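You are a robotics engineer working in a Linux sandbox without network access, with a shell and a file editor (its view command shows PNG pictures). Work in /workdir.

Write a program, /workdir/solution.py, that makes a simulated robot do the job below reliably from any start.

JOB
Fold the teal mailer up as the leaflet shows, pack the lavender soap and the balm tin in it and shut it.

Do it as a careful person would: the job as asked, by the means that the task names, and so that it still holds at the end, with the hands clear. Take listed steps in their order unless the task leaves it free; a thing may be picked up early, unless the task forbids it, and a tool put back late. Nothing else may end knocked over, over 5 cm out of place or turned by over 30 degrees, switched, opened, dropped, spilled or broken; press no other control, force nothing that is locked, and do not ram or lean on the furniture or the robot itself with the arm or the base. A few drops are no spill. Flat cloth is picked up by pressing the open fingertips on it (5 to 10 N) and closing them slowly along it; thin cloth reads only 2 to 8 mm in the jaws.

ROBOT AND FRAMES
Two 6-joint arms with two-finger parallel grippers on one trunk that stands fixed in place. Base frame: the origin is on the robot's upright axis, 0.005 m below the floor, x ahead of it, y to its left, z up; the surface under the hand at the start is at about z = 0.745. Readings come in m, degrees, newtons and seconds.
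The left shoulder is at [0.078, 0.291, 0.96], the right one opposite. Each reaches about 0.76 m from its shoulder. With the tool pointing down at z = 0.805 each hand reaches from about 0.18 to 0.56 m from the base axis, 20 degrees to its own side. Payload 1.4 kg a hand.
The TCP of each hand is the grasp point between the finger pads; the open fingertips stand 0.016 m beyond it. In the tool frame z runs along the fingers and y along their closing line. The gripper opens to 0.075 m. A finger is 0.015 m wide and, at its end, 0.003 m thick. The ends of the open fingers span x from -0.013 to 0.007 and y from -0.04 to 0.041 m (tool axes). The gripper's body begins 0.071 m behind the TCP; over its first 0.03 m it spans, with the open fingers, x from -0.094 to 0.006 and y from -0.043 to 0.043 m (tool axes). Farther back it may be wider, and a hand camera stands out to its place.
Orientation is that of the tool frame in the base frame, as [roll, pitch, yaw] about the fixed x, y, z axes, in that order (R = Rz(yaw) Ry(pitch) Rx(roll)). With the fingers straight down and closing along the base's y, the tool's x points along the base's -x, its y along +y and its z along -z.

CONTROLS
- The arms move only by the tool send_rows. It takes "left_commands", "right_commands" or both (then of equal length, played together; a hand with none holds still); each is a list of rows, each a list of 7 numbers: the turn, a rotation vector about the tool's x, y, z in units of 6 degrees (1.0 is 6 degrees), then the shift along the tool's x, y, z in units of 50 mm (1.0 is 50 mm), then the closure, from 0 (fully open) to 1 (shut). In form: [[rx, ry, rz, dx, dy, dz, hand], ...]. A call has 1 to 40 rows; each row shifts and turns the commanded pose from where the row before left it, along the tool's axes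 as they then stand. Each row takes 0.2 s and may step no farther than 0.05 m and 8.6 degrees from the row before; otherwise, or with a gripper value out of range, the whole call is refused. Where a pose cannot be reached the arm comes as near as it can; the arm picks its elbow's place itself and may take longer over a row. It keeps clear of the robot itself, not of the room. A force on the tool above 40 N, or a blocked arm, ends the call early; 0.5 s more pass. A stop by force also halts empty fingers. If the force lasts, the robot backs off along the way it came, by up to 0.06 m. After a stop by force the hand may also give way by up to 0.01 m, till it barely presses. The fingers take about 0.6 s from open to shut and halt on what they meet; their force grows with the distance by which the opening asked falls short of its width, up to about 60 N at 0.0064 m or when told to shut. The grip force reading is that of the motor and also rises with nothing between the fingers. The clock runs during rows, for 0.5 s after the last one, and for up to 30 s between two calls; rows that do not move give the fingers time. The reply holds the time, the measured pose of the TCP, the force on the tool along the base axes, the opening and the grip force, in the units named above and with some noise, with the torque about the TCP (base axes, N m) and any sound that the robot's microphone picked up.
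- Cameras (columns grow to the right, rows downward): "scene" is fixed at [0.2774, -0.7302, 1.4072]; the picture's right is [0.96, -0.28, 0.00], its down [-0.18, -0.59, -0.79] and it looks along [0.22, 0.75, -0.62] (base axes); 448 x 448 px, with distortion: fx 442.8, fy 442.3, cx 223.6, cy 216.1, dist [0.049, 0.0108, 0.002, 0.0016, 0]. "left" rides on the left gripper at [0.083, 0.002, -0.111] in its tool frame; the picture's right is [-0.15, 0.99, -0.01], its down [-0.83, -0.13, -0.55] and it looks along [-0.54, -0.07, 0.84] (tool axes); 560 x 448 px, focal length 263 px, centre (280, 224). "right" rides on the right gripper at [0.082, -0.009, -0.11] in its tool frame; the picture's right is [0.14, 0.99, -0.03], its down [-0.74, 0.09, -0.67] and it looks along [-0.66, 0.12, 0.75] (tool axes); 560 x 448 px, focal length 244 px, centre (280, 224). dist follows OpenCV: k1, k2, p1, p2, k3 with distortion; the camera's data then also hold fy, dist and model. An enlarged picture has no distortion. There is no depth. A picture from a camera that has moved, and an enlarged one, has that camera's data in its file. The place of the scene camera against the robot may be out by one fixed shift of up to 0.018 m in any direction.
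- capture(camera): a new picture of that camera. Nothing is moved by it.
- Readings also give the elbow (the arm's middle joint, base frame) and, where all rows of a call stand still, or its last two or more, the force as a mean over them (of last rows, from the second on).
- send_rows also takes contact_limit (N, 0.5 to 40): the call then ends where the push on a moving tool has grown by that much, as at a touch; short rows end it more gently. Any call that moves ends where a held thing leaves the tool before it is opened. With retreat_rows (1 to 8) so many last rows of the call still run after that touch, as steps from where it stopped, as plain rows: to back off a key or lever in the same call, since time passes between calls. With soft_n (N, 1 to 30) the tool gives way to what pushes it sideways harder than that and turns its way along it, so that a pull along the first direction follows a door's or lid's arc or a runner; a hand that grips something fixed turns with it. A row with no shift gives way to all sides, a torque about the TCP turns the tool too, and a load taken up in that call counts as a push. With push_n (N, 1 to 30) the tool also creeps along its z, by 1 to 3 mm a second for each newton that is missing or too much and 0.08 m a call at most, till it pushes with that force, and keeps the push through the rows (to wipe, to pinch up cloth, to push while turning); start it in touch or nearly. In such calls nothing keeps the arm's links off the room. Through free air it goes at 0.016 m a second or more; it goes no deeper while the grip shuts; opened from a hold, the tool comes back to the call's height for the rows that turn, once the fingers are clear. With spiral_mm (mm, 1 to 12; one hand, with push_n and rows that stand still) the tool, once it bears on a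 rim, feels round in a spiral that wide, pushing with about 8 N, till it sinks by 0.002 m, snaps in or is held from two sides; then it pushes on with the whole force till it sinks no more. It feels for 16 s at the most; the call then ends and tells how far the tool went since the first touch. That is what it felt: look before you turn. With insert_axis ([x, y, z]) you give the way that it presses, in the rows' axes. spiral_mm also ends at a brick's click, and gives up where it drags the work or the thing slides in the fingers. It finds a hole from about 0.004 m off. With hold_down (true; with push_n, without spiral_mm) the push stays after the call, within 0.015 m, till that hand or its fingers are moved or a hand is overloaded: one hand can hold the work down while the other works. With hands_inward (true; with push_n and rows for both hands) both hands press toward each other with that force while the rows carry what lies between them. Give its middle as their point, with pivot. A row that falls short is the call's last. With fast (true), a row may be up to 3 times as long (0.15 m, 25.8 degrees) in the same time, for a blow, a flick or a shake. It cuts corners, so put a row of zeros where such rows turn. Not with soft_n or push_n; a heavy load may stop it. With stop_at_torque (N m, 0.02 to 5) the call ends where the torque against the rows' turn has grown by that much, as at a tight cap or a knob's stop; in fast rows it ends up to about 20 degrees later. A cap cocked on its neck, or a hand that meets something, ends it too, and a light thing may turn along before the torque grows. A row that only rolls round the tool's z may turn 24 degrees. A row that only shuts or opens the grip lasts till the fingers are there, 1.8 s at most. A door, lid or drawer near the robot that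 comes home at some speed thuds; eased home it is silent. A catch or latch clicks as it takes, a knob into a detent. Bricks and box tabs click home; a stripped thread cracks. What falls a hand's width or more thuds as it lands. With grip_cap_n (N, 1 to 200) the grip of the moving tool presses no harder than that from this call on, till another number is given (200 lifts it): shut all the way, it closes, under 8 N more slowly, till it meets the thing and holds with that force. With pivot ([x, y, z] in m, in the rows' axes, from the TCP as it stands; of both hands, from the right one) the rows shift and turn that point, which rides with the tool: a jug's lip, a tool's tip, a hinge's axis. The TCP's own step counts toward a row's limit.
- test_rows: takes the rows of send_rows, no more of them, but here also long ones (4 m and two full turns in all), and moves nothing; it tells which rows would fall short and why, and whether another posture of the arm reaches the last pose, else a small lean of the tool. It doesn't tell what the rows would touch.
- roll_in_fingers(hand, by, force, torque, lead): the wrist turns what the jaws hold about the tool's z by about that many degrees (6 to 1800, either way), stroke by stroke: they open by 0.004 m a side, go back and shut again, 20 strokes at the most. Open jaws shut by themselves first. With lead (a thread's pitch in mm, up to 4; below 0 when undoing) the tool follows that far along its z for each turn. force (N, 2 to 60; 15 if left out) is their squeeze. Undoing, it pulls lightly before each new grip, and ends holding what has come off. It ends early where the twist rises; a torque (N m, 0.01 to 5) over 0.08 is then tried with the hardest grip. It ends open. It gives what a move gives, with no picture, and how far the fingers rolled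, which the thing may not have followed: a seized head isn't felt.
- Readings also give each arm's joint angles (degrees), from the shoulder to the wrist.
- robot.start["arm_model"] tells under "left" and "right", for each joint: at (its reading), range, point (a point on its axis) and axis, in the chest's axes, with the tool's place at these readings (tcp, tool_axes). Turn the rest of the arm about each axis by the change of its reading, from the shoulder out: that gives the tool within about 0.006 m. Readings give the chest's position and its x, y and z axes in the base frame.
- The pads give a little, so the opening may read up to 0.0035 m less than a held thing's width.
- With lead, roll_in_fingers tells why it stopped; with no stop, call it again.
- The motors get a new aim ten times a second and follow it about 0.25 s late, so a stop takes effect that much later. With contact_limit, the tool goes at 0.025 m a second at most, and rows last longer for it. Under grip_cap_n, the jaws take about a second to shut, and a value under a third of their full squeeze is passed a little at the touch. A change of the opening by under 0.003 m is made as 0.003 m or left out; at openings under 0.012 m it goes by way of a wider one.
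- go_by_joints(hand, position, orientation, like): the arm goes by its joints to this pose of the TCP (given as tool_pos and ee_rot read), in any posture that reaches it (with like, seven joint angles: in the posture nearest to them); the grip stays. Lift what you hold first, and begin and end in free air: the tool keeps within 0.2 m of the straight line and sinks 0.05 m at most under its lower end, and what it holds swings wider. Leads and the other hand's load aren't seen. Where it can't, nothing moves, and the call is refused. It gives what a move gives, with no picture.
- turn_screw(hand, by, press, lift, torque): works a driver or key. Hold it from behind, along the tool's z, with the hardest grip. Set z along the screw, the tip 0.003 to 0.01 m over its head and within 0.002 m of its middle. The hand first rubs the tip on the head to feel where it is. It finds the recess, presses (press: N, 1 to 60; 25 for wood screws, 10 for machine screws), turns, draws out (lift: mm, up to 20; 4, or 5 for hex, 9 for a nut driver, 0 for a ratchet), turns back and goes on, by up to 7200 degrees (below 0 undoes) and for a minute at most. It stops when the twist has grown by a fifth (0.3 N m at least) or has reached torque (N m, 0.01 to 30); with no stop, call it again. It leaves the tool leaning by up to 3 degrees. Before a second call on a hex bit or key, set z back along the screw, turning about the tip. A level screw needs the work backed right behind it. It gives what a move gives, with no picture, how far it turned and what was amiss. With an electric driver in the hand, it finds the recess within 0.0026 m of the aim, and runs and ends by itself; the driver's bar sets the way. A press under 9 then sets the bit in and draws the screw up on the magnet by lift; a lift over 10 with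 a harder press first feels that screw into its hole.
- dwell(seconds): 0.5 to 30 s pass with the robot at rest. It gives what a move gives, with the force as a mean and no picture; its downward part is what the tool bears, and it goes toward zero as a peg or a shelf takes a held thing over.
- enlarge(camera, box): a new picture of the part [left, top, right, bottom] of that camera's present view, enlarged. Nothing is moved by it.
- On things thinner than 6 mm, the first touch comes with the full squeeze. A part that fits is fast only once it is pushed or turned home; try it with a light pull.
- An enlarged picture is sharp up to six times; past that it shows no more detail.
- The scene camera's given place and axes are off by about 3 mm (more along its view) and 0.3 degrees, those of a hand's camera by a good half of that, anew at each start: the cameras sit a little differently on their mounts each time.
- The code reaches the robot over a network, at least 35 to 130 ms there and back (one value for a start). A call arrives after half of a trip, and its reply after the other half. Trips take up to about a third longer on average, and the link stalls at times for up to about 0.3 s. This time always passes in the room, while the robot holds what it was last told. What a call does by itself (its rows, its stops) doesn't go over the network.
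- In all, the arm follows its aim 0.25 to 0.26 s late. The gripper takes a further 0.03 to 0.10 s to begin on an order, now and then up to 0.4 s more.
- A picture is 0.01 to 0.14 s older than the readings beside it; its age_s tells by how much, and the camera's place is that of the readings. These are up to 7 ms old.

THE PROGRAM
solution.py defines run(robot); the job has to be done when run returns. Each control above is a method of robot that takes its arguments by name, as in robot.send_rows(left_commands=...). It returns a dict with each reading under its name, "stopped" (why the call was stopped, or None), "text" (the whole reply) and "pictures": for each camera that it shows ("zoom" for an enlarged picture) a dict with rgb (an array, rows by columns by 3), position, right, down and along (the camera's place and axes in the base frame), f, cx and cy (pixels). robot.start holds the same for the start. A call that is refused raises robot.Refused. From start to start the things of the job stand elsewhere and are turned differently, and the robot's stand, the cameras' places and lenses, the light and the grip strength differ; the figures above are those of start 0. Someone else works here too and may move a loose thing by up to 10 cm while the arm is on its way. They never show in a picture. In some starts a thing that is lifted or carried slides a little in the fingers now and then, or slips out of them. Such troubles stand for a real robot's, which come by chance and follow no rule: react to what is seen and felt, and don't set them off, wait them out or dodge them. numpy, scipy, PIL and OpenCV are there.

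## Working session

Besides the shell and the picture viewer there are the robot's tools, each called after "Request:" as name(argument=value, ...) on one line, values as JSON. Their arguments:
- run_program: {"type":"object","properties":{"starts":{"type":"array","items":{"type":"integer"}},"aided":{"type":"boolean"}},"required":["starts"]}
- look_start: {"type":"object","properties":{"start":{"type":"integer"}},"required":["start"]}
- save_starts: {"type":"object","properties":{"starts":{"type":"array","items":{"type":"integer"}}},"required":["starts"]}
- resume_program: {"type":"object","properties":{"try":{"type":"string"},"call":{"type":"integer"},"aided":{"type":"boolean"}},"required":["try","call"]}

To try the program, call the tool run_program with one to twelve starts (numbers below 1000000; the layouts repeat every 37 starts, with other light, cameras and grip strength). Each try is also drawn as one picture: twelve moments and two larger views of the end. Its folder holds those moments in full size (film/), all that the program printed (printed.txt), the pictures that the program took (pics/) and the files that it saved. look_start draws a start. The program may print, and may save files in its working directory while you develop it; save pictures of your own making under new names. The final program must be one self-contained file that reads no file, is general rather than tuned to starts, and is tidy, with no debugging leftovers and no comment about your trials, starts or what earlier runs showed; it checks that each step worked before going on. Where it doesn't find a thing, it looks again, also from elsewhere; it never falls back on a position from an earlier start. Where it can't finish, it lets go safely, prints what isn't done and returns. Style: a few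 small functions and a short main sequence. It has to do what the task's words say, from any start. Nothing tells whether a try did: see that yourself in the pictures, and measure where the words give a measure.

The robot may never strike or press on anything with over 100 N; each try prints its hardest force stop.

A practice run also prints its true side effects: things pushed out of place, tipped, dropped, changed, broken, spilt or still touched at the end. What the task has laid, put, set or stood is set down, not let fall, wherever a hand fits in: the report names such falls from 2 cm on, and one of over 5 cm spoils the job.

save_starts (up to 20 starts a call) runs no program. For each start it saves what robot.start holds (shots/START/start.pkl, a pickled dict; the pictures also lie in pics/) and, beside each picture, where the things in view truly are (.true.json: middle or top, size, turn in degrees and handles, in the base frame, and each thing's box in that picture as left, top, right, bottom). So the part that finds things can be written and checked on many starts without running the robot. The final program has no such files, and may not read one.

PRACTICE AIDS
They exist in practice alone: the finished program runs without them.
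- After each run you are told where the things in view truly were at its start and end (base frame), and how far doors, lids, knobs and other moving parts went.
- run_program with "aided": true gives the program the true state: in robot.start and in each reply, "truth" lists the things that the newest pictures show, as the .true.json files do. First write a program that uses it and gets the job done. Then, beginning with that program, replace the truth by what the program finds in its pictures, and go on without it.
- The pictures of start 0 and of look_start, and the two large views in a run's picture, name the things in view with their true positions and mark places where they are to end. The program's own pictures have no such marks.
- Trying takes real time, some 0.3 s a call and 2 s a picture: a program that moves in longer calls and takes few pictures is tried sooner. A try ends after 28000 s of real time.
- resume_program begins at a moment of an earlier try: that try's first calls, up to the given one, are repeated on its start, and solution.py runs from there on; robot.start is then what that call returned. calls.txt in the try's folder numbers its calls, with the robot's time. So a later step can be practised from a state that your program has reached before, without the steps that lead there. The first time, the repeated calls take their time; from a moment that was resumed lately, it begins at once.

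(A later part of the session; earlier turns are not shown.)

View /workdir/runs/131_start20/film.png

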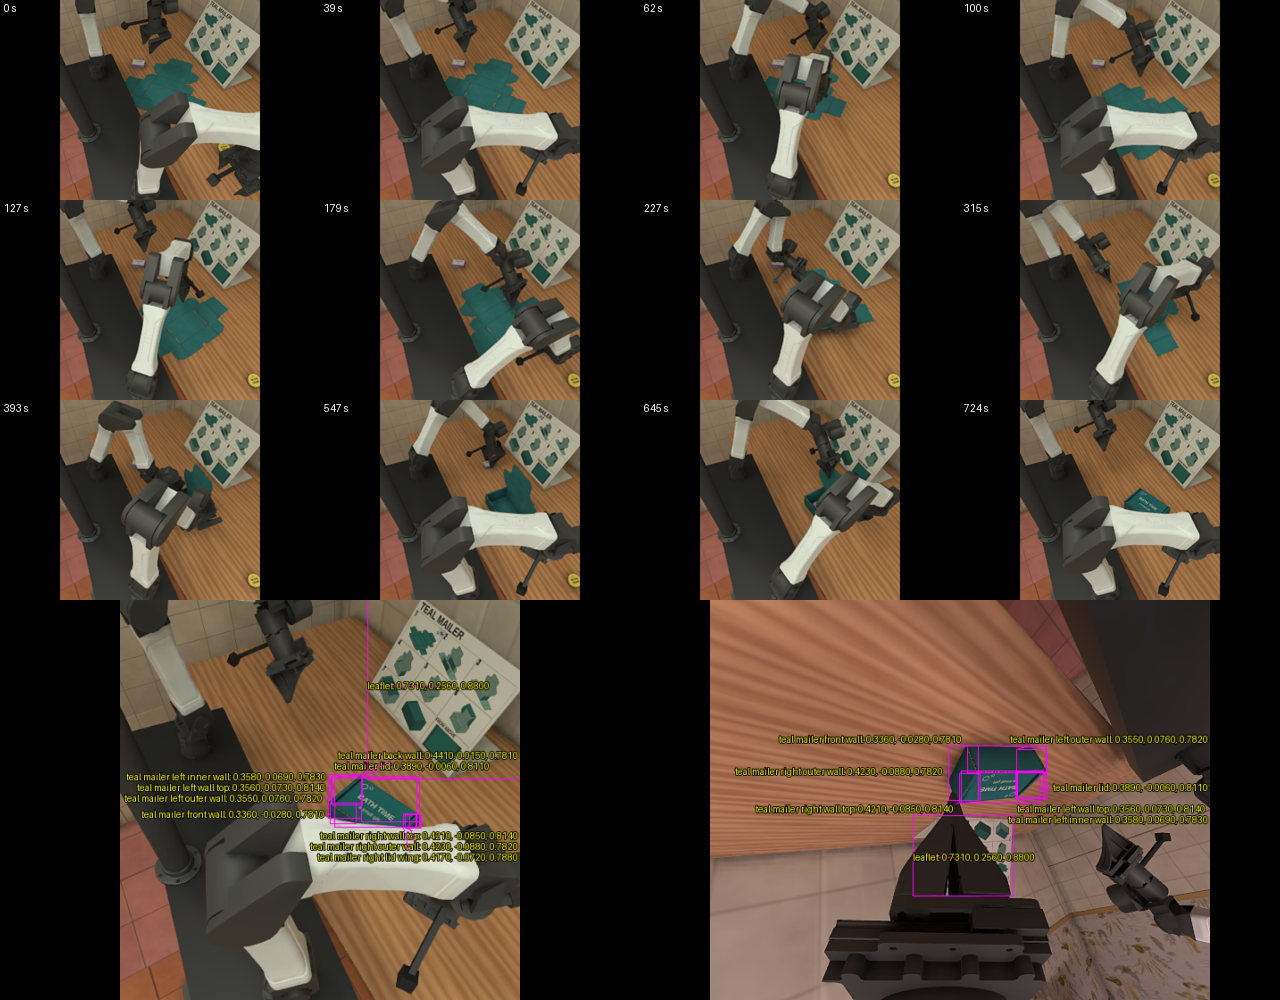

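```bash
cd /workdir && cmp solution.py dev/sol.py && for s in 20 21 22 23; do echo == $s; ls runs/131_start$s/pics | grep png | tail -22 | tr '\n' ' '; echo; grep -c . runs/131_start$s/calls.txt; grep -i -n "thud\|click\|crack" runs/131_start$s/calls.txt | head; done; head -5 runs/131_start20/calls.txt
```

```text
== 20
540_right.png 542_zoom.png 543_left.png 544_right.png 557_zoom.png 558_left.png 559_right.png 561_zoom.png 562_left.png 563_right.png 566_zoom.png 567_left.png 568_right.png 577_zoom.png 578_left.png 579_right.png 584_zoom.png 585_left.png 586_right.png 592_zoom.png 593_left.png 594_right.png 
543
== 21
530_right.png 532_zoom.png 533_left.png 534_right.png 547_zoom.png 548_left.png 549_right.png 551_zoom.png 552_left.png 553_right.png 556_zoom.png 557_left.png 558_right.png 567_zoom.png 568_left.png 569_right.png 574_zoom.png 575_left.png 576_right.png 581_zoom.png 582_left.png 583_right.png 
533
== 22
590_right.png 592_zoom.png 593_left.png 594_right.png 607_zoom.png 608_left.png 609_right.png 611_zoom.png 612_left.png 613_right.png 616_zoom.png 617_left.png 618_right.png 628_zoom.png 629_left.png 630_right.png 635_zoom.png 636_left.png 637_right.png 642_zoom.png 643_left.png 644_right.png 
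593
== 23
515_right.png 517_zoom.png 518_left.png 519_right.png 532_zoom.png 533_left.png 534_right.png 536_zoom.png 537_left.png 538_right.png 541_zoom.png 542_left.png 543_right.png 552_zoom.png 553_left.png 554_right.png 559_zoom.png 560_left.png 561_right.png 567_zoom.png 568_left.png 569_right.png 
520
1 2.0 s send_rows
2 2.0 s enlarge
3 2.1 s capture
4 2.1 s capture
5 2.3 s enlarge
```

Request:
run_program(starts=[24,25,26])

```text
start 24: the program ran to its end; ended at 753 s after 527 calls; force stops 0; side effects: none; picture: runs/132_start24/film.png
truly, at the start (base frame, m): teal mailer middle [0.404, 0.102, 0.737], turned -138.0 degrees; lavender soap middle [0.368, 0.403, 0.747], turned -25.0 degrees; teal mailer inside top [0.406, 0.099, 0.739], turned -138.0 degrees; balm tin middle [0.307, -0.139, 0.745], turned -87.0 degrees; teal mailer right inner wall middle [0.262, -0.028, 0.737], turned to 0.0 degrees (shut 90.0, open 0.0); teal mailer right wall top middle [0.288, -0.004, 0.737], turned to 0.0 degrees (shut 90.0, open 0.0); teal mailer right outer wall middle [0.314, 0.02, 0.737], turned to -0.0 degrees (shut 90.0, open 0.0); teal mailer right back ear middle [0.382, -0.037, 0.737], turned to 0.0 degrees (shut 90.0, open 0.0); teal mailer right front ear middle [0.263, 0.092, 0.737], turned to -0.0 degrees (shut 90.0, open 0.0); teal mailer right lid wing middle [0.448, -0.097, 0.737], turned to 0.0 degrees (shut 90.0, open 0.0); teal mailer front wall middle [0.344, 0.167, 0.737], turned to 0.0 degrees (shut 90.0, open 0.0); teal mailer left front ear middle [0.426, 0.241, 0.737], turned to -0.0 degrees (shut 90.0, open 0.0); teal mailer back wall middle [0.464, 0.036, 0.737], turned to -0.0 degrees (shut 90.0, open 0.0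); teal mailer lid middle [0.523, -0.028, 0.737], turned to -0.0 degrees (shut 90.0, open 0.0); teal mailer left outer wall middle [0.493, 0.184, 0.737], turned to -0.0 degrees (shut 90.0, open 0.0); teal mailer left wall top middle [0.519, 0.208, 0.737], turned to 0.0 degrees (shut 90.0, open 0.0)
truly, at the end (base frame, m): teal mailer middle [0.39, 0.004, 0.737], turned -67.0 degrees; teal mailer left wall top middle [0.357, 0.082, 0.802], turned to 86.9 degrees (shut 90.0, open 0.0); teal mailer right wall top middle [0.422, -0.075, 0.802], turned to 88.6 degrees (shut 90.0, open 0.0); teal mailer left outer wall middle [0.355, 0.085, 0.77], turned to 89.6 degrees (shut 90.0, open 0.0); teal mailer left inner wall middle [0.358, 0.079, 0.771], turned to 92.4 degrees (shut 90.0, open 0.0); teal mailer left lid wing middle [0.361, 0.074, 0.776], turned to 94.3 degrees (shut 90.0, open 0.0); teal mailer right outer wall middle [0.424, -0.078, 0.77], turned to 89.6 degrees (shut 90.0, open 0.0); teal mailer right inner wall middle [0.421, -0.071, 0.77], turned to 90.7 degrees (shut 90.0, open 0.0); teal mailer right lid wing middle [0.418, -0.062, 0.776], turned to 103.2 degrees (shut 90.0, open 0.0); teal mailer front wall middle [0.337, -0.018, 0.769], turned to 89.2 degrees (shut 90.0, open 0.0); teal mailer tuck flap middle [0.34, -0.017, 0.769], turned to 88.4 degrees (shut 90.0, open 0.0); teal mailer lid middle [0.39, 0.004, 0.8], turned to 91.2 degrees (shut 90.0, open 0.0); teal mailer back wall middle [0.441, 0.025, 0.77], turned to 91.2 degrees (shut 90.0, open 0.0)
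truly, parts that move: teal mailer right inner wall turns from 90 (shut) to 0 (open) degrees: 0 at the start, 0 to 108.4 on the way, 90.7 at the end; teal mailer right wall top turns from 90 (shut) to 0 (open) degrees: 0 at the start, 0 to 99.2 on the way, 88.6 at the end; teal mailer right outer wall turns from 90 (shut) to 0 (open) degrees: -0 at the start, -0 to 90.4 on the way, 89.6 at the end; teal mailer right back ear turns from 90 (shut) to 0 (open) degrees: 0 at the start, -1.4 to 172 on the way, 89.5 at the end; teal mailer right front ear turns from 90 (shut) to 0 (open) degrees: -0 at the start, -1.2 to 172 on the way, 89.5 at the end; teal mailer right lid wing turns from 90 (shut) to 0 (open) degrees: 0 at the start, 0 to 172 on the way, 103.2 at the end; teal mailer front wall turns from 90 (shut) to 0 (open) degrees: 0 at the start, 0 to 92.4 on the way, 89.2 at the end; teal mailer left front ear turns from 90 (shut) to 0 (open) degrees: -0 at the start, -1.2 to 172 on the way, 89.5 at the end

start 25: the program ran to its end; ended at 709 s after 533 calls; force stops 0; side effects: none; picture: runs/132_start25/film.png
truly, at the start (base frame, m): teal mailer middle [0.35, 0.007, 0.735], turned -78.0 degrees; lavender soap middle [0.476, -0.287, 0.745], turned 30.0 degrees; teal mailer inside top [0.354, 0.007, 0.736], turned -78.0 degrees; balm tin middle [0.365, 0.307, 0.742], turned -49.0 degrees; teal mailer left outer wall middle [0.325, 0.125, 0.735], turned to -0.0 degrees (shut 90.0, open 0.0); teal mailer left wall top middle [0.318, 0.16, 0.735], turned to 0.0 degrees (shut 90.0, open 0.0); teal mailer left front ear middle [0.242, 0.097, 0.735], turned to -0.0 degrees (shut 90.0, open 0.0); teal mailer left inner wall middle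 [0.311, 0.195, 0.735], turned to 0.0 degrees (shut 90.0, open 0.0); teal mailer left back ear middle [0.414, 0.132, 0.735], turned to 0.0 degrees (shut 90.0, open 0.0); teal mailer right front ear middle [0.287, -0.119, 0.735], turned to -0.0 degrees (shut 90.0, open 0.0); teal mailer front wall middle [0.263, -0.011, 0.735], turned to 0.0 degrees (shut 90.0, open 0.0); teal mailer right outer wall middle [0.375, -0.112, 0.735], turned to -0.0 degrees (shut 90.0, open 0.0); teal mailer right wall top middle [0.382, -0.147, 0.735], turned to 0.0 degrees (shut 90.0, open 0.0); teal mailer back wall middle [0.437, 0.025, 0.735], turned to -0.0 degrees (shut 90.0, open 0.0); teal mailer right inner wall middle [0.389, -0.181, 0.735], turned to 0.0 degrees (shut 90.0, open 0.0); teal mailer left lid wing middle [0.502, 0.142, 0.735], turned to 0.0 degrees (shut 90.0, open 0.0)
truly, at the end (base frame, m): teal mailer left wall top middle [0.374, 0.073, 0.8], turned to 90.0 degrees (shut 90.0, open 0.0); teal mailer left outer wall middle [0.373, 0.077, 0.767], turned to 89.6 degrees (shut 90.0, open 0.0); teal mailer left inner wall middle [0.376, 0.07, 0.768], turned to 89.4 degrees (shut 90.0, open 0.0); teal mailer right wall top middle [0.43, -0.088, 0.799], turned to 93.4 degrees (shut 90.0, open 0.0); teal mailer right outer wall middle [0.431, -0.091, 0.767], turned to 89.6 degrees (shut 90.0, open 0.0); teal mailer right inner wall middle [0.429, -0.084, 0.767], turned to 85.9 degrees (shut 90.0, open 0.0); teal mailer front wall middle [0.348, -0.026, 0.767], turned to 89.2 degrees (shut 90.0, open 0.0); teal mailer lid middle [0.402, -0.007, 0.797], turned to 91.3 degrees (shut 90.0, open 0.0)
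truly, parts that move: teal mailer left outer wall turns from 90 (shut) to 0 (open) degrees: -0 at the start, -0 to 90.4 on the way, 89.6 at the end; teal mailer left wall top turns from 90 (shut) to 0 (open) degrees: 0 at the start, 0 to 99.2 on the way, 90 at the end; teal mailer left front ear turns from 90 (shut) to 0 (open) degrees: -0 at the start, -1.2 to 172 on the way, 89.5 at the end; teal mailer left inner wall turns from 90 (shut) to 0 (open) degrees: 0 at the start, 0 to 105.9 on the way, 89.4 at the end; teal mailer left back ear turns from 90 (shut) to 0 (open) degrees: 0 at the start, -1.4 to 172 on the way, 89.5 at the end; teal mailer right front ear turns from 90 (shut) to 0 (open) degrees: -0 at the start, -1.2 to 172 on the way, 89.5 at the end; teal mailer front wall turns from 90 (shut) to 0 (open) degrees: 0 at the start, 0 to 92.4 on the way, 89.2 at the end; teal mailer right outer wall turns from 90 (shut) to 0 (open) degrees: -0 at the start, -0 to 90.4 on the way, 89.6 at the end

start 26: the program ran to its end; ended at 748 s after 536 calls; force stops 0; side effects: none; picture: runs/132_start26/film.png
truly, at the start (base frame, m): teal mailer middle [0.328, -0.038, 0.747], turned -98.0 degrees; lavender soap middle [0.329, -0.43, 0.756], turned 88.0 degrees; teal mailer inside top [0.332, -0.039, 0.748], turned -98.0 degrees; balm tin middle [0.369, 0.281, 0.755], turned 128.0 degrees; teal mailer left front ear middle [0.258, 0.083, 0.747], turned to -0.0 degrees (shut 90.0, open 0.0); teal mailer front wall middle [0.241, -0.025, 0.747], turned to 0.0 degrees (shut 90.0, open 0.0); teal mailer left outer wall middle [0.346, 0.081, 0.747], turned to -0.0 degrees (shut 90.0, open 0.0); teal mailer left wall top middle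 [0.352, 0.117, 0.747], turned to 0.0 degrees (shut 90.0, open 0.0); teal mailer left inner wall middle [0.357, 0.152, 0.747], turned to 0.0 degrees (shut 90.0, open 0.0); teal mailer left back ear middle [0.431, 0.058, 0.747], turned to 0.0 degrees (shut 90.0, open 0.0); teal mailer right outer wall middle [0.31, -0.158, 0.747], turned to -0.0 degrees (shut 90.0, open 0.0); teal mailer right wall top middle [0.305, -0.193, 0.747], turned to 0.0 degrees (shut 90.0, open 0.0); teal mailer back wall middle [0.417, -0.051, 0.747], turned to -0.0 degrees (shut 90.0, open 0.0); teal mailer right front ear middle [0.225, -0.134, 0.747], turned to -0.0 degrees (shut 90.0, open 0.0); teal mailer right inner wall middle [0.3, -0.228, 0.747], turned to 0.0 degrees (shut 90.0, open 0.0); teal mailer right back ear middle [0.399, -0.16, 0.747], turned to 0.0 degrees (shut 90.0, open 0.0)
truly, at the end (base frame, m): teal mailer left wall top middle [0.355, 0.07, 0.812], turned to 92.8 degrees (shut 90.0, open 0.0); teal mailer left outer wall middle [0.354, 0.073, 0.78], turned to 89.6 degrees (shut 90.0, open 0.0); teal mailer right wall top middle [0.413, -0.09, 0.812], turned to 91.9 degrees (shut 90.0, open 0.0); teal mailer left inner wall middle [0.356, 0.067, 0.78], turned to 86.6 degrees (shut 90.0, open 0.0); teal mailer right outer wall middle [0.415, -0.093, 0.78], turned to 89.6 degrees (shut 90.0, open 0.0); teal mailer right inner wall middle [0.412, -0.086, 0.78], turned to 87.4 degrees (shut 90.0, open 0.0); teal mailer front wall middle [0.331, -0.029, 0.779], turned to 89.2 degrees (shut 90.0, open 0.0); teal mailer lid middle [0.385, -0.01, 0.809], turned to 91.3 degrees (shut 90.0, open 0.0); teal mailer back wall middle [0.437, 0.009, 0.779], turned to 91.1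 degrees (shut 90.0, open 0.0)
truly, parts that move: teal mailer left front ear turns from 90 (shut) to 0 (open) degrees: -0 at the start, -1.2 to 172 on the way, 89.5 at the end; teal mailer front wall turns from 90 (shut) to 0 (open) degrees: 0 at the start, 0 to 92.4 on the way, 89.2 at the end; teal mailer left outer wall turns from 90 (shut) to 0 (open) degrees: -0 at the start, -0 to 90.4 on the way, 89.6 at the end; teal mailer left wall top turns from 90 (shut) to 0 (open) degrees: 0 at the start, 0 to 99.4 on the way, 92.8 at the end; teal mailer left inner wall turns from 90 (shut) to 0 (open) degrees: 0 at the start, 0 to 109 on the way, 86.6 at the end; teal mailer left back ear turns from 90 (shut) to 0 (open) degrees: 0 at the start, -1.3 to 172 on the way, 89.5 at the end; teal mailer right outer wall turns from 90 (shut) to 0 (open) degrees: -0 at the start, -0 to 90.4 on the way, 89.6 at the end; teal mailer right wall top turns from 90 (shut) to 0 (open) degrees: 0 at the start, 0 to 99 on the way, 91.9 at the end
```

```bash
cd /workdir; cat runs/132_start*/printed.txt; cat > dev/sheet.py <<'E'
import sys,glob,os
from PIL import Image, ImageDraw
out=sys.argv[1]; runs=sys.argv[2:]
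W,H=330,264
picks=[('left',-8),('right',-8),('left',-3),('left',-1)]
im=Image.new('RGB',(W*len(picks),H*len(runs)))
for r,d in enumerate(runs):
    for c,(cam,k) in enumerate(picks):
        f=sorted(glob.glob(f'runs/{d}/pics/*_{cam}.png'))[k]
        p=Image.open(f).convert('RGB').resize((W,H))
        ImageDraw.Draw(p).text((3,3),d+' '+os.path.basename(f),fill='yellow')
        im.paste(p,(c*W,r*H))
im.save(out)
E
python3 dev/sheet.py /tmp/s1.png 131_start20 131_start21 131_start22 131_start23; grep -n "def pack" -A48 solution.py | head -120
```

```text
1385:def pack(rig, eyes, name):
1386-    """Puts a thing into the box, and looks where it has come to lie."""
1387-    x, y, _ = eyes.box.local(find(rig, eyes, name).centre)
1388-    if abs(x) < 88 and abs(y) < 56:
1389-        hand = "right"
1390-        regrip(rig, eyes.box, hand, x, y)
1391-    else:
1392-        hand, lean = pick(rig, eyes, name)
1393-        if lean != PACKING_LEAN:
1394-            put_down(rig, eyes, name, hand, grasp(np.array([0.46, 0.33 * SIDE[hand], eyes.floor]), 180, lean))
1395-            return False
1396-        lift_over(rig, eyes.look(eyes.box), hand, BERTH[name])
1397-    set_in(rig, eyes.box, hand, BERTH[name])
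1398-    thing = eyes.notice(view_from(rig, eyes, hand, INTO_BOX), name)
1399-    park(rig, hand)
1400-    return thing and stowed(eyes.look(eyes.box), name, thing)
1401-
1402-
1403-def wing_way(box, s, x, depth, gap=0, force=ZERO):
1404-    """The jaws across the lid from its side, with the front fingertip so far before it (mm)."""
1405-    return Way(box.at(s * x, 190, depth - gap / 2, "lid"), box.axes("lid") @ tool(-s * X - Y, Y), gap,
1406-               box.axes("lid") @ force)
1407-
1408-
1409-def pinch_wing(rig, box, hand):
1410-    """Sweeps a wing in, and pinches it flat on the lid so that it stays folded."""
1411-    s = -SIDE[hand]
1412-    arc = [wing_way(box, s, *(77 * X + rot(Y, -a) @ [46, 0, -4])[::2], 0, 3.3 * np.clip(a / 15, 0, 1) * rot(Y, -s * a) @ Z)
1413-           for a in range(-15, 136, 15)]
1414-    rig.swing(hand, back_off(arc[0], 60))
1415-    rig.move(hand, *arc, step=8)
1416-    rig.move(hand, wing_way(box, s, 120, 36), wing_way(box, s, 120, 36, 44))
1417-    rig.move(hand, wing_way(box, s, 80, 36, 44, -s * X), wing_way(box, s, 52, 36, 44, -s * X), step=8)
1418-    rig.move(hand, *[wing_way(box, s, 52, gap - 3, gap) for gap in range(40, 7, -4)], grip_cap_n=60)
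1419-    require(rig.jaws(hand, 0) > 4, "a wing does not fold")
1420-
1421-
1422-def leave_wing(rig, box, hand):
1423-    s = -SIDE[hand]
1424-    clear = wing_way(box, s, 115, 35, 40)
1425-    rig.move(hand, *[wing_way(box, s, 44 + gap / 2, gap - 5, gap) for gap in range(12, 41, 4)], clear, step=10)
1426-    rig.move(hand, back_off(clear, 60))
1427-
1428-
1429-def turn_by_lid(rig, eyes, hand, yaw, lid):
1430-    """Turns the box with the hand that holds its lid, and then holds it down."""
1431-    goal = Mailer([0.395, 0, eyes.box.centre[2]], yaw, {**eyes.box.folds, "lid": lid})
1432-    rig.move(hand, rig[hand].now, riding(rig[hand].now, eyes.box, "lid")(goal), step=8, turn=3)
1433-    box = eyes.look(goal)
--
1522:def pack_both(rig, eyes):
1523-    for name in HEIGHT:
1524-        pack(rig, eyes, name)
1525-
1526-
1527-def shut(rig, eyes):
1528-    fold_wings(rig, eyes)
1529-    tuck_in(rig, eyes)
1530-    press_lid(rig, eyes)
1531-
1532-
1533-def withdraw(rig, hand):
1534-    """Takes the load off a hand, lets go, and draws it back."""
1535-    arm = rig[hand]
1536-    arm.give_in()
1537-    rig.move(hand, arm.now)
1538-    rig.jaws(hand, min(arm.opening + 20, 75))
1539-    rig.move(hand, raised(back_off(arm.now, 80), 20), step=10)
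1540-    park(rig, hand)
1541-
1542-
1543-def run(robot):
1544-    rig = Rig(robot)
1545-    eyes = Eyes(rig)
1546-    job = {"laying the blank out": lay_out, "folding the mailer up": fold_box,
1547-           "packing the soap and the tin": pack_both, "shutting the lid": shut}
1548-    try:
1549-        for name in list(job):
1550-            job[name](rig, eyes)
1551-            del job[name]
1552-    except (Failure, robot.Refused) as trouble:
1553-        print(f"Stopped: {trouble}. Not done: {', '.join(job)}.")
1554-        for hand in SIDE:
1555-            with suppress(Failure, robot.Refused):
1556-                withdraw(rig, hand)
```

View /tmp/s1.png

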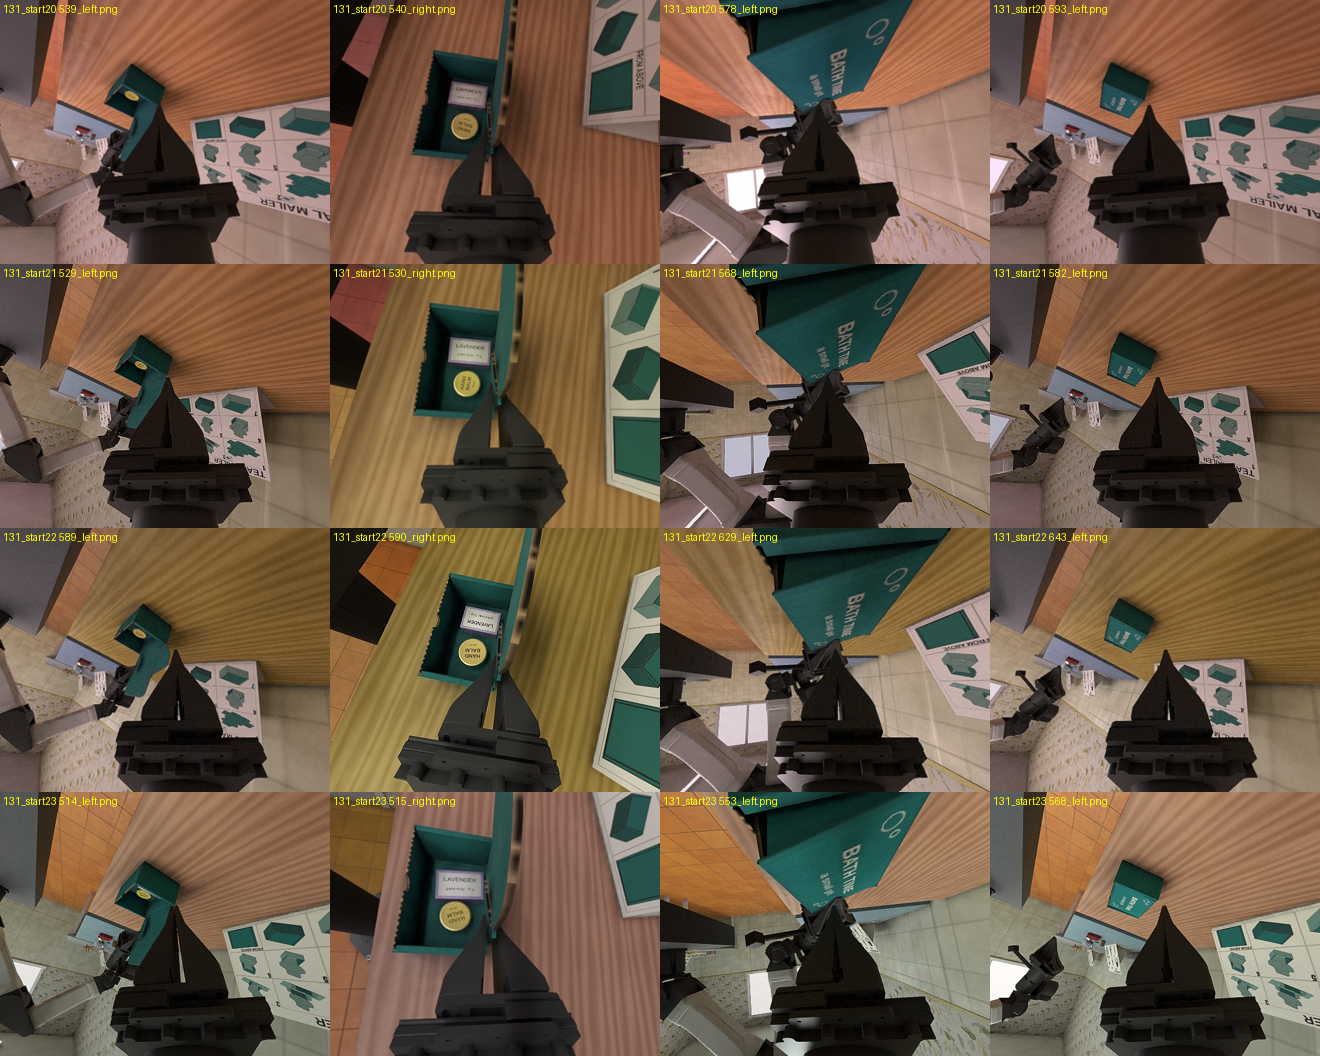

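Request:
run_program(starts=[27,28,29,30,31])

```text
start 27: the program ran to its end; ended at 714 s after 516 calls; force stops 0; side effects: none; picture: runs/133_start27/film.png
truly, at the start (base frame, m): teal mailer middle [0.444, 0.051, 0.75], turned -58.0 degrees; lavender soap middle [0.633, -0.206, 0.759], turned -1.0 degrees; teal mailer inside top [0.447, 0.053, 0.751], turned -58.0 degrees; balm tin middle [0.39, 0.417, 0.757], turned 49.0 degrees; teal mailer left wall top middle [0.362, 0.184, 0.75], turned to -0.0 degrees (shut 90.0, open 0.0); teal mailer left inner wall middle [0.343, 0.214, 0.75], turned to -0.0 degrees (shut 90.0, open 0.0); teal mailer left outer wall middle [0.381, 0.154, 0.75], turned to -0.0 degrees (shut 90.0, open 0.0); teal mailer left front ear middle [0.312, 0.098, 0.75], turned to -0.0 degrees (shut 90.0, open 0.0); teal mailer left back ear middle [0.461, 0.19, 0.75], turned to 0.0 degrees (shut 90.0, open 0.0); teal mailer front wall middle [0.369, 0.004, 0.75], turned to 0.0 degrees (shut 90.0, open 0.0); teal mailer back wall middle [0.52, 0.097, 0.75], turned to -0.0 degrees (shut 90.0, open 0.0); teal mailer left lid wing middle [0.541, 0.229, 0.75], turned to 0.0 degrees (shut 90.0, open 0.0); teal mailer lid middle [0.594, 0.143, 0.75], turned to -0.0 degrees (shut 90.0, open 0.0); teal mailer right front ear middle [0.427, -0.089, 0.75], turned to -0.0 degrees (shut 90.0, open 0.0); teal mailer right outer wall middle [0.508, -0.052, 0.75], turned to -0.0 degrees (shut 90.0, open 0.0); teal mailer right back ear middle [0.576, 0.003, 0.75], turned to 0.0 degrees (shut 90.0, open 0.0)
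truly, at the end (base frame, m): teal mailer middle [0.388, 0.008, 0.75], turned -68.0 degrees; teal mailer left wall top middle [0.356, 0.086, 0.815], turned to 93.2 degrees (shut 90.0, open 0.0); teal mailer right wall top middle [0.42, -0.071, 0.815], turned to 93.6 degrees (shut 90.0, open 0.0); teal mailer left outer wall middle [0.354, 0.089, 0.783], turned to 89.6 degrees (shut 90.0, open 0.0); teal mailer left inner wall middle [0.357, 0.083, 0.783], turned to 86.2 degrees (shut 90.0, open 0.0); teal mailer right outer wall middle [0.421, -0.074, 0.783], turned to 89.6 degrees (shut 90.0, open 0.0); teal mailer right inner wall middle [0.419, -0.068, 0.783], turned to 85.8 degrees (shut 90.0, open 0.0); teal mailer right lid wing middle [0.416, -0.058, 0.789], turned to 103.2 degrees (shut 90.0, open 0.0); teal mailer front wall middle [0.335, -0.014, 0.782], turned to 89.2 degrees (shut 90.0, open 0.0); teal mailer tuck flap middle [0.338, -0.013, 0.781], turned to 88.3 degrees (shut 90.0, open 0.0); teal mailer lid middle [0.388, 0.008, 0.813], turned to 91.3 degrees (shut 90.0, open 0.0); teal mailer back wall middle [0.439, 0.029, 0.783], turned to 91.1 degrees (shut 90.0, open 0.0)
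truly, parts that move: teal mailer left wall top turns from 90 (shut) to 0 (open) degrees: -0 at the start, -0 to 99.2 on the way, 93.2 at the end; teal mailer left inner wall turns from 90 (shut) to 0 (open) degrees: -0 at the start, -0 to 109.4 on the way, 86.2 at the end; teal mailer left outer wall turns from 90 (shut) to 0 (open) degrees: -0 at the start, -0.5 to 90.4 on the way, 89.6 at the end; teal mailer left front ear turns from 90 (shut) to 0 (open) degrees: -0 at the start, -1.1 to 172 on the way, 89.5 at the end; teal mailer left back ear turns from 90 (shut) to 0 (open) degrees: 0 at the start, -1.4 to 172 on the way, 89.5 at the end; teal mailer front wall turns from 90 (shut) to 0 (open) degrees: 0 at the start, -0.1 to 92.4 on the way, 89.2 at the end; teal mailer back wall turns from 90 (shut) to 0 (open) degrees: -0 at the start, -0.3 to 108 on the way, 91.1 at the end; teal mailer left lid wing turns from 90 (shut) to 0 (open) degrees: 0 at the start, 0 to 172 on the way, 93.3 at the end

start 28: the program ran to its end; ended at 748 s after 514 calls; force stops 0; side effects: none; picture: runs/133_start28/film.png
truly, at the start (base frame, m): teal mailer middle [0.509, 0.158, 0.738], turned 21.0 degrees; lavender soap middle [0.597, -0.191, 0.748], turned -178.0 degrees; teal mailer inside top [0.508, 0.162, 0.74], turned 21.0 degrees; balm tin middle [0.312, 0.476, 0.745], turned -118.0 degrees; teal mailer left lid wing middle [0.351, 0.286, 0.738], turned to 0.0 degrees (shut 90.0, open 0.0); teal mailer left back ear middle [0.375, 0.2, 0.738], turned to 0.0 degrees (shut 90.0, open 0.0); teal mailer lid middle [0.445, 0.322, 0.738], turned to -0.0 degrees (shut 90.0, open 0.0); teal mailer tuck flap middle [0.415, 0.4, 0.738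], turned to -0.0 degrees (shut 90.0, open 0.0); teal mailer left wall top middle [0.363, 0.101, 0.738], turned to 0.0 degrees (shut 90.0, open 0.0); teal mailer left inner wall middle [0.33, 0.088, 0.738], turned to 0.0 degrees (shut 90.0, open 0.0); teal mailer left outer wall middle [0.396, 0.114, 0.738], turned to -0.0 degrees (shut 90.0, open 0.0); teal mailer back wall middle [0.477, 0.241, 0.738], turned to -0.0 degrees (shut 90.0, open 0.0); teal mailer right lid wing middle [0.54, 0.359, 0.738], turned to 0.0 degrees (shut 90.0, open 0.0); teal mailer left front ear middle [0.438, 0.036, 0.738], turned to -0.0 degrees (shut 90.0, open 0.0); teal mailer right back ear middle [0.58, 0.279, 0.738], turned to 0.0 degrees (shut 90.0, open 0.0); teal mailer front wall middle [0.541, 0.075, 0.738], turned to 0.0 degrees (shut 90.0, open 0.0)
truly, at the end (base frame, m): teal mailer left wall top middle [0.359, 0.083, 0.803], turned to 93.4 degrees (shut 90.0, open 0.0); teal mailer right wall top middle [0.417, -0.077, 0.803], turned to 93.4 degrees (shut 90.0, open 0.0); teal mailer left outer wall middle [0.358, 0.087, 0.771], turned to 89.6 degrees (shut 90.0, open 0.0); teal mailer left inner wall middle [0.36, 0.08, 0.771], turned to 85.9 degrees (shut 90.0, open 0.0); teal mailer right outer wall middle [0.418, -0.08, 0.771], turned to 89.6 degrees (shut 90.0, open 0.0); teal mailer right inner wall middle [0.416, -0.073, 0.771], turned to 86.0 degrees (shut 90.0, open 0.0); teal mailer right lid wing middle [0.414, -0.063, 0.777], turned to 103.2 degrees (shut 90.0, open 0.0); teal mailer front wall middle [0.335, -0.016, 0.77], turned to 89.3 degrees (shut 90.0, open 0.0); teal mailer tuck flap middle [0.338, -0.015, 0.769], turned to 88.3 degrees (shut 90.0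, open 0.0); teal mailer lid middle [0.388, 0.003, 0.801], turned to 91.3 degrees (shut 90.0, open 0.0); teal mailer back wall middle [0.441, 0.023, 0.771], turned to 91.1 degrees (shut 90.0, open 0.0)
truly, parts that move: teal mailer left lid wing turns from 90 (shut) to 0 (open) degrees: 0 at the start, 0 to 172 on the way, 93 at the end; teal mailer left back ear turns from 90 (shut) to 0 (open) degrees: 0 at the start, -1.4 to 172 on the way, 89.5 at the end; teal mailer lid turns from 90 (shut) to 0 (open) degrees: -0 at the start, -7.7 to 91.3 on the way, 91.3 at the end; teal mailer tuck flap turns from 90 (shut) to 0 (open) degrees: -0 at the start, -1 to 110 on the way, 88.3 at the end; teal mailer left wall top turns from 90 (shut) to 0 (open) degrees: 0 at the start, 0 to 99.3 on the way, 93.4 at the end; teal mailer left inner wall turns from 90 (shut) to 0 (open) degrees: 0 at the start, 0 to 106.6 on the way, 85.9 at the end; teal mailer left outer wall turns from 90 (shut) to 0 (open) degrees: -0 at the start, -1.8 to 90.4 on the way, 89.6 at the end; teal mailer back wall turns from 90 (shut) to 0 (open) degrees: -0 at the start, -0.3 to 109.9 on the way, 91.1 at the end

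start 29: the program ran to its end; ended at 741 s after 540 calls; force stops 0; side effects: none; picture: runs/133_start29/film.png
truly, at the start (base frame, m): teal mailer middle [0.395, -0.069, 0.733], turned -21.0 degrees; lavender soap middle [0.433, 0.28, 0.742], turned -114.0 degrees; teal mailer inside top [0.396, -0.065, 0.735], turned -21.0 degrees; balm tin middle [0.221, -0.371, 0.741], turned 93.0 degrees; teal mailer left back ear middle [0.323, 0.052, 0.733], turned to 0.0 degrees (shut 90.0, open 0.0); teal mailer left wall top middle [0.248, -0.013, 0.733], turned to -0.0 degrees (shut 90.0, open 0.0); teal mailer left inner wall middle [0.215, -0.001, 0.733], turned to -0.0 degrees (shut 90.0, open 0.0); teal mailer left outer wall middle [0.282, -0.026, 0.733], turned to -0.0 degrees (shut 90.0, open 0.0); teal mailer front wall middle [0.363, -0.152, 0.733], turned to 0.0 degrees (shut 90.0, open 0.0); teal mailer left lid wing middle [0.363, 0.132, 0.733], turned to 0.0 degrees (shut 90.0, open 0.0); teal mailer left front ear middle [0.261, -0.112, 0.733], turned to -0.0 degrees (shut 90.0, open 0.0); teal mailer right front ear middle [0.467, -0.189, 0.733], turned to -0.0 degrees (shut 90.0, open 0.0); teal mailer back wall middle [0.426, 0.015, 0.733], turned to -0.0 degrees (shut 90.0, open 0.0); teal mailer lid middle [0.457, 0.097, 0.733], turned to -0.0 degrees (shut 90.0, open 0.0); teal mailer right outer wall middle [0.508, -0.111, 0.733], turned to -0.0 degrees (shut 90.0, open 0.0); teal mailer right wall top middle [0.541, -0.124, 0.733], turned to 0.0 degrees (shut 90.0, open 0.0)
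truly, at the end (base frame, m): teal mailer left wall top middle [0.364, 0.063, 0.799], turned to 88.1 degrees (shut 90.0, open 0.0); teal mailer left outer wall middle [0.363, 0.066, 0.766], turned to 89.6 degrees (shut 90.0, open 0.0); teal mailer right wall top middle [0.422, -0.097, 0.798], turned to 90.6 degrees (shut 90.0, open 0.0); teal mailer left inner wall middle [0.365, 0.059, 0.767], turned to 91.3 degrees (shut 90.0, open 0.0); teal mailer right outer wall middle [0.424, -0.101, 0.766], turned to 89.6 degrees (shut 90.0, open 0.0); teal mailer right inner wall middle [0.421, -0.094, 0.766], turned to 88.8 degrees (shut 90.0, open 0.0); teal mailer front wall middle [0.34, -0.037, 0.766], turned to 89.2 degrees (shut 90.0, open 0.0); teal mailer tuck flap middle [0.343, -0.036, 0.765], turned to 88.3 degrees (shut 90.0, open 0.0); teal mailer lid middle [0.393, -0.017, 0.796], turned to 91.3 degrees (shut 90.0, open 0.0); teal mailer back wall middle [0.446, 0.002, 0.766], turned to 91.1 degrees (shut 90.0, open 0.0)
truly, parts that move: teal mailer left back ear turns from 90 (shut) to 0 (open) degrees: 0 at the start, -1.4 to 172 on the way, 89.5 at the end; teal mailer left wall top turns from 90 (shut) to 0 (open) degrees: -0 at the start, -0 to 99.1 on the way, 88.1 at the end; teal mailer left inner wall turns from 90 (shut) to 0 (open) degrees: -0 at the start, -0 to 108.1 on the way, 91.3 at the end; teal mailer left outer wall turns from 90 (shut) to 0 (open) degrees: -0 at the start, -0 to 90.4 on the way, 89.6 at the end; teal mailer front wall turns from 90 (shut) to 0 (open) degrees: 0 at the start, 0 to 92.4 on the way, 89.2 at the end; teal mailer left lid wing turns from 90 (shut) to 0 (open) degrees: 0 at the start, 0 to 172 on the way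, 93.6 at the end; teal mailer left front ear turns from 90 (shut) to 0 (open) degrees: -0 at the start, -1.1 to 172 on the way, 89.5 at the end; teal mailer right front ear turns from 90 (shut) to 0 (open) degrees: -0 at the start, -1.1 to 172 on the way, 89.5 at the end

start 30: the program ran to its end; ended at 730 s after 532 calls; force stops 0; side effects: none; picture: runs/133_start30/film.png
truly, at the start (base frame, m): teal mailer middle [0.435, 0.199, 0.737], turned -102.0 degrees; lavender soap middle [0.355, 0.51, 0.747], turned -130.0 degrees; teal mailer inside top [0.439, 0.198, 0.739], turned -102.0 degrees; balm tin middle [0.509, -0.142, 0.745], turned -101.0 degrees; teal mailer left front ear middle [0.373, 0.325, 0.737], turned to -0.0 degrees (shut 90.0, open 0.0); teal mailer front wall middle [0.349, 0.218, 0.737], turned to 0.0 degrees (shut 90.0, open 0.0); teal mailer left outer wall middle [0.461, 0.317, 0.737], turned to -0.0 degrees (shut 90.0, open 0.0); teal mailer left wall top middle [0.469, 0.352, 0.737], turned to 0.0 degrees (shut 90.0, open 0.0); teal mailer left inner wall middle [0.476, 0.387, 0.737], turned to 0.0 degrees (shut 90.0, open 0.0); teal mailer right front ear middle [0.326, 0.11, 0.737], turned to -0.0 degrees (shut 90.0, open 0.0); teal mailer left back ear middle [0.544, 0.288, 0.737], turned to 0.0 degrees (shut 90.0, open 0.0); teal mailer back wall middle [0.523, 0.18, 0.737], turned to -0.0 degrees (shut 90.0, open 0.0); teal mailer right outer wall middle [0.41, 0.081, 0.737], turned to -0.0 degrees (shut 90.0, open 0.0); teal mailer right wall top middle [0.402, 0.046, 0.737], turned to 0.0 degrees (shut 90.0, open 0.0); teal mailer right back ear middle [0.498, 0.073, 0.737], turned to 0.0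 degrees (shut 90.0, open 0.0); teal mailer left lid wing middle [0.629, 0.26, 0.737], turned to 0.0 degrees (shut 90.0, open 0.0)
truly, at the end (base frame, m): teal mailer left wall top middle [0.362, 0.073, 0.802], turned to 93.5 degrees (shut 90.0, open 0.0); teal mailer left outer wall middle [0.361, 0.076, 0.77], turned to 89.6 degrees (shut 90.0, open 0.0); teal mailer right wall top middle [0.418, -0.088, 0.802], turned to 92.6 degrees (shut 90.0, open 0.0); teal mailer left inner wall middle [0.363, 0.07, 0.77], turned to 85.9 degrees (shut 90.0, open 0.0); teal mailer right outer wall middle [0.419, -0.091, 0.77], turned to 89.6 degrees (shut 90.0, open 0.0); teal mailer right inner wall middle [0.417, -0.084, 0.77], turned to 86.8 degrees (shut 90.0, open 0.0); teal mailer right lid wing middle [0.415, -0.075, 0.777], turned to 103.2 degrees (shut 90.0, open 0.0); teal mailer front wall middle [0.336, -0.026, 0.77], turned to 89.2 degrees (shut 90.0, open 0.0); teal mailer tuck flap middle [0.339, -0.025, 0.769], turned to 88.3 degrees (shut 90.0, open 0.0); teal mailer lid middle [0.39, -0.007, 0.8], turned to 91.3 degrees (shut 90.0, open 0.0); teal mailer back wall middle [0.443, 0.011, 0.77], turned to 91.1 degrees (shut 90.0, open 0.0)
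truly, parts that move: teal mailer left front ear turns from 90 (shut) to 0 (open) degrees: -0 at the start, -1.2 to 172 on the way, 89.5 at the end; teal mailer front wall turns from 90 (shut) to 0 (open) degrees: 0 at the start, -0.1 to 92.4 on the way, 89.2 at the end; teal mailer left outer wall turns from 90 (shut) to 0 (open) degrees: -0 at the start, -0.1 to 90.4 on the way, 89.6 at the end; teal mailer left wall top turns from 90 (shut) to 0 (open) degrees: 0 at the start, 0 to 99.3 on the way, 93.5 at the end; teal mailer left inner wall turns from 90 (shut) to 0 (open) degrees: 0 at the start, 0 to 103 on the way, 85.9 at the end; teal mailer right front ear turns from 90 (shut) to 0 (open) degrees: -0 at the start, -1.2 to 172 on the way, 89.5 at the end; teal mailer left back ear turns from 90 (shut) to 0 (open) degrees: 0 at the start, -1.3 to 172 on the way, 89.5 at the end; teal mailer back wall turns from 90 (shut) to 0 (open) degrees: -0 at the start, -0.3 to 110.7 on the way, 91.1 at the end

start 31: the program ran to its end; ended at 772 s after 553 calls; force stops 1, the hardest at 40 N; side effects: none; picture: runs/133_start31/film.png
truly, at the start (base frame, m): teal mailer middle [0.392, -0.078, 0.741], turned -146.0 degrees; lavender soap middle [0.425, 0.184, 0.75], turned -57.0 degrees; teal mailer inside top [0.394, -0.081, 0.742], turned -146.0 degrees; balm tin middle [0.337, -0.286, 0.748], turned -2.0 degrees; teal mailer right back ear middle [0.35, -0.212, 0.741], turned to 0.0 degrees (shut 90.0, open 0.0); teal mailer right outer wall middle [0.292, -0.146, 0.741], turned to -0.0 degrees (shut 90.0, open 0.0); teal mailer right wall top middle [0.262, -0.166, 0.741], turned to 0.0 degrees (shut 90.0, open 0.0); teal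 mailer right inner wall middle [0.233, -0.185, 0.741], turned to 0.0 degrees (shut 90.0, open 0.0); teal mailer right lid wing middle [0.407, -0.281, 0.741], turned to 0.0 degrees (shut 90.0, open 0.0); teal mailer back wall middle [0.442, -0.152, 0.741], turned to -0.0 degrees (shut 90.0, open 0.0); teal mailer lid middle [0.491, -0.224, 0.741], turned to -0.0 degrees (shut 90.0, open 0.0); teal mailer right front ear middle [0.252, -0.067, 0.741], turned to -0.0 degrees (shut 90.0, open 0.0); teal mailer front wall middle [0.343, -0.004, 0.741], turned to 0.0 degrees (shut 90.0, open 0.0); teal mailer tuck flap middle [0.538, -0.293, 0.741], turned to -0.0 degrees (shut 90.0, open 0.0); teal mailer left back ear middle [0.532, -0.089, 0.741], turned to 0.0 degrees (shut 90.0, open 0.0); teal mailer left lid wing middle [0.575, -0.168, 0.741], turned to 0.0 degrees (shut 90.0, open 0.0)
truly, at the end (base frame, m): teal mailer left wall top middle [0.348, 0.076, 0.806], turned to 89.2 degrees (shut 90.0, open 0.0); teal mailer right wall top middle [0.411, -0.082, 0.806], turned to 93.5 degrees (shut 90.0, open 0.0); teal mailer left outer wall middle [0.347, 0.079, 0.773], turned to 89.6 degrees (shut 90.0, open 0.0); teal mailer left inner wall middle [0.35, 0.072, 0.774], turned to 90.2 degrees (shut 90.0, open 0.0); teal mailer right outer wall middle [0.412, -0.086, 0.773], turned to 89.6 degrees (shut 90.0, open 0.0); teal mailer right inner wall middle [0.41, -0.079, 0.773], turned to 85.8 degrees (shut 90.0, open 0.0); teal mailer front wall middle [0.327, -0.024, 0.773], turned to 89.2 degrees (shut 90.0, open 0.0); teal mailer lid middle [0.38, -0.003, 0.803], turned to 91.3 degrees (shut 90.0, open 0.0); teal mailer back wall middle [0.432, 0.017, 0.773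], turned to 91.2 degrees (shut 90.0, open 0.0)
truly, parts that move: teal mailer right back ear turns from 90 (shut) to 0 (open) degrees: 0 at the start, -1.4 to 172 on the way, 89.5 at the end; teal mailer right outer wall turns from 90 (shut) to 0 (open) degrees: -0 at the start, -0 to 90.4 on the way, 89.6 at the end; teal mailer right wall top turns from 90 (shut) to 0 (open) degrees: 0 at the start, 0 to 98.6 on the way, 93.5 at the end; teal mailer right inner wall turns from 90 (shut) to 0 (open) degrees: 0 at the start, 0 to 107.1 on the way, 85.8 at the end; teal mailer right lid wing turns from 90 (shut) to 0 (open) degrees: 0 at the start, 0 to 172 on the way, 103.3 at the end; teal mailer back wall turns from 90 (shut) to 0 (open) degrees: -0 at the start, -0.2 to 108.6 on the way, 91.2 at the end; teal mailer lid turns from 90 (shut) to 0 (open) degrees: -0 at the start, -6.8 to 91.3 on the way, 91.3 at the end; teal mailer right front ear turns from 90 (shut) to 0 (open) degrees: -0 at the start, -1.2 to 172 on the way, 89.5 at the end
```

```bash
cd /workdir; cat runs/133_start*/printed.txt; cat > dev/sheet2.py <<'E'
import sys,glob,os
from PIL import Image, ImageDraw
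out=sys.argv[1]; runs=sys.argv[2:]
W,H=330,264
picks=[('right',-8),('left',-1)]
im=Image.new('RGB',(W*4,H*((len(runs)+1)//2)))
for r,d in enumerate(runs):
    for c,(cam,k) in enumerate(picks):
        f=sorted(glob.glob(f'runs/{d}/pics/*_{cam}.png'))[k]
        p=Image.open(f).convert('RGB').crop((80,30,400,286)).resize((W,H))
        ImageDraw.Draw(p).text((3,3),d+' '+os.path.basename(f),fill='yellow')
        im.paste(p,((c+2*(r%2))*W,(r//2)*H))
im.save(out)
E
python3 dev/sheet2.py /tmp/s2.png 132_start24 132_start25 132_start26 133_start27 133_start28 133_start29 133_start30 133_start31; grep -v "send_rows$\|capture$\|enlarge$" runs/133_start31/calls.txt | head -30; grep -n "stopped" solution.py
```

```text
67 84.5 s go_by_joints
68 85.4 s go_by_joints
328 452.7 s go_by_joints
329 453.6 s go_by_joints
331 459.4 s dwell
366 514.6 s dwell
216:        """An order that takes up what the joints have stopped short of their goal."""
257:        trouble = reply["stopped"] or next((str(reply[key]) for key in reply if "out of reach" in key), None)
280:                if not row or "stopped" in trouble and "left the tool" not in trouble:
282:                done = int(row[1]) + (0 if "stopped" in trouble else setbacks)
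```

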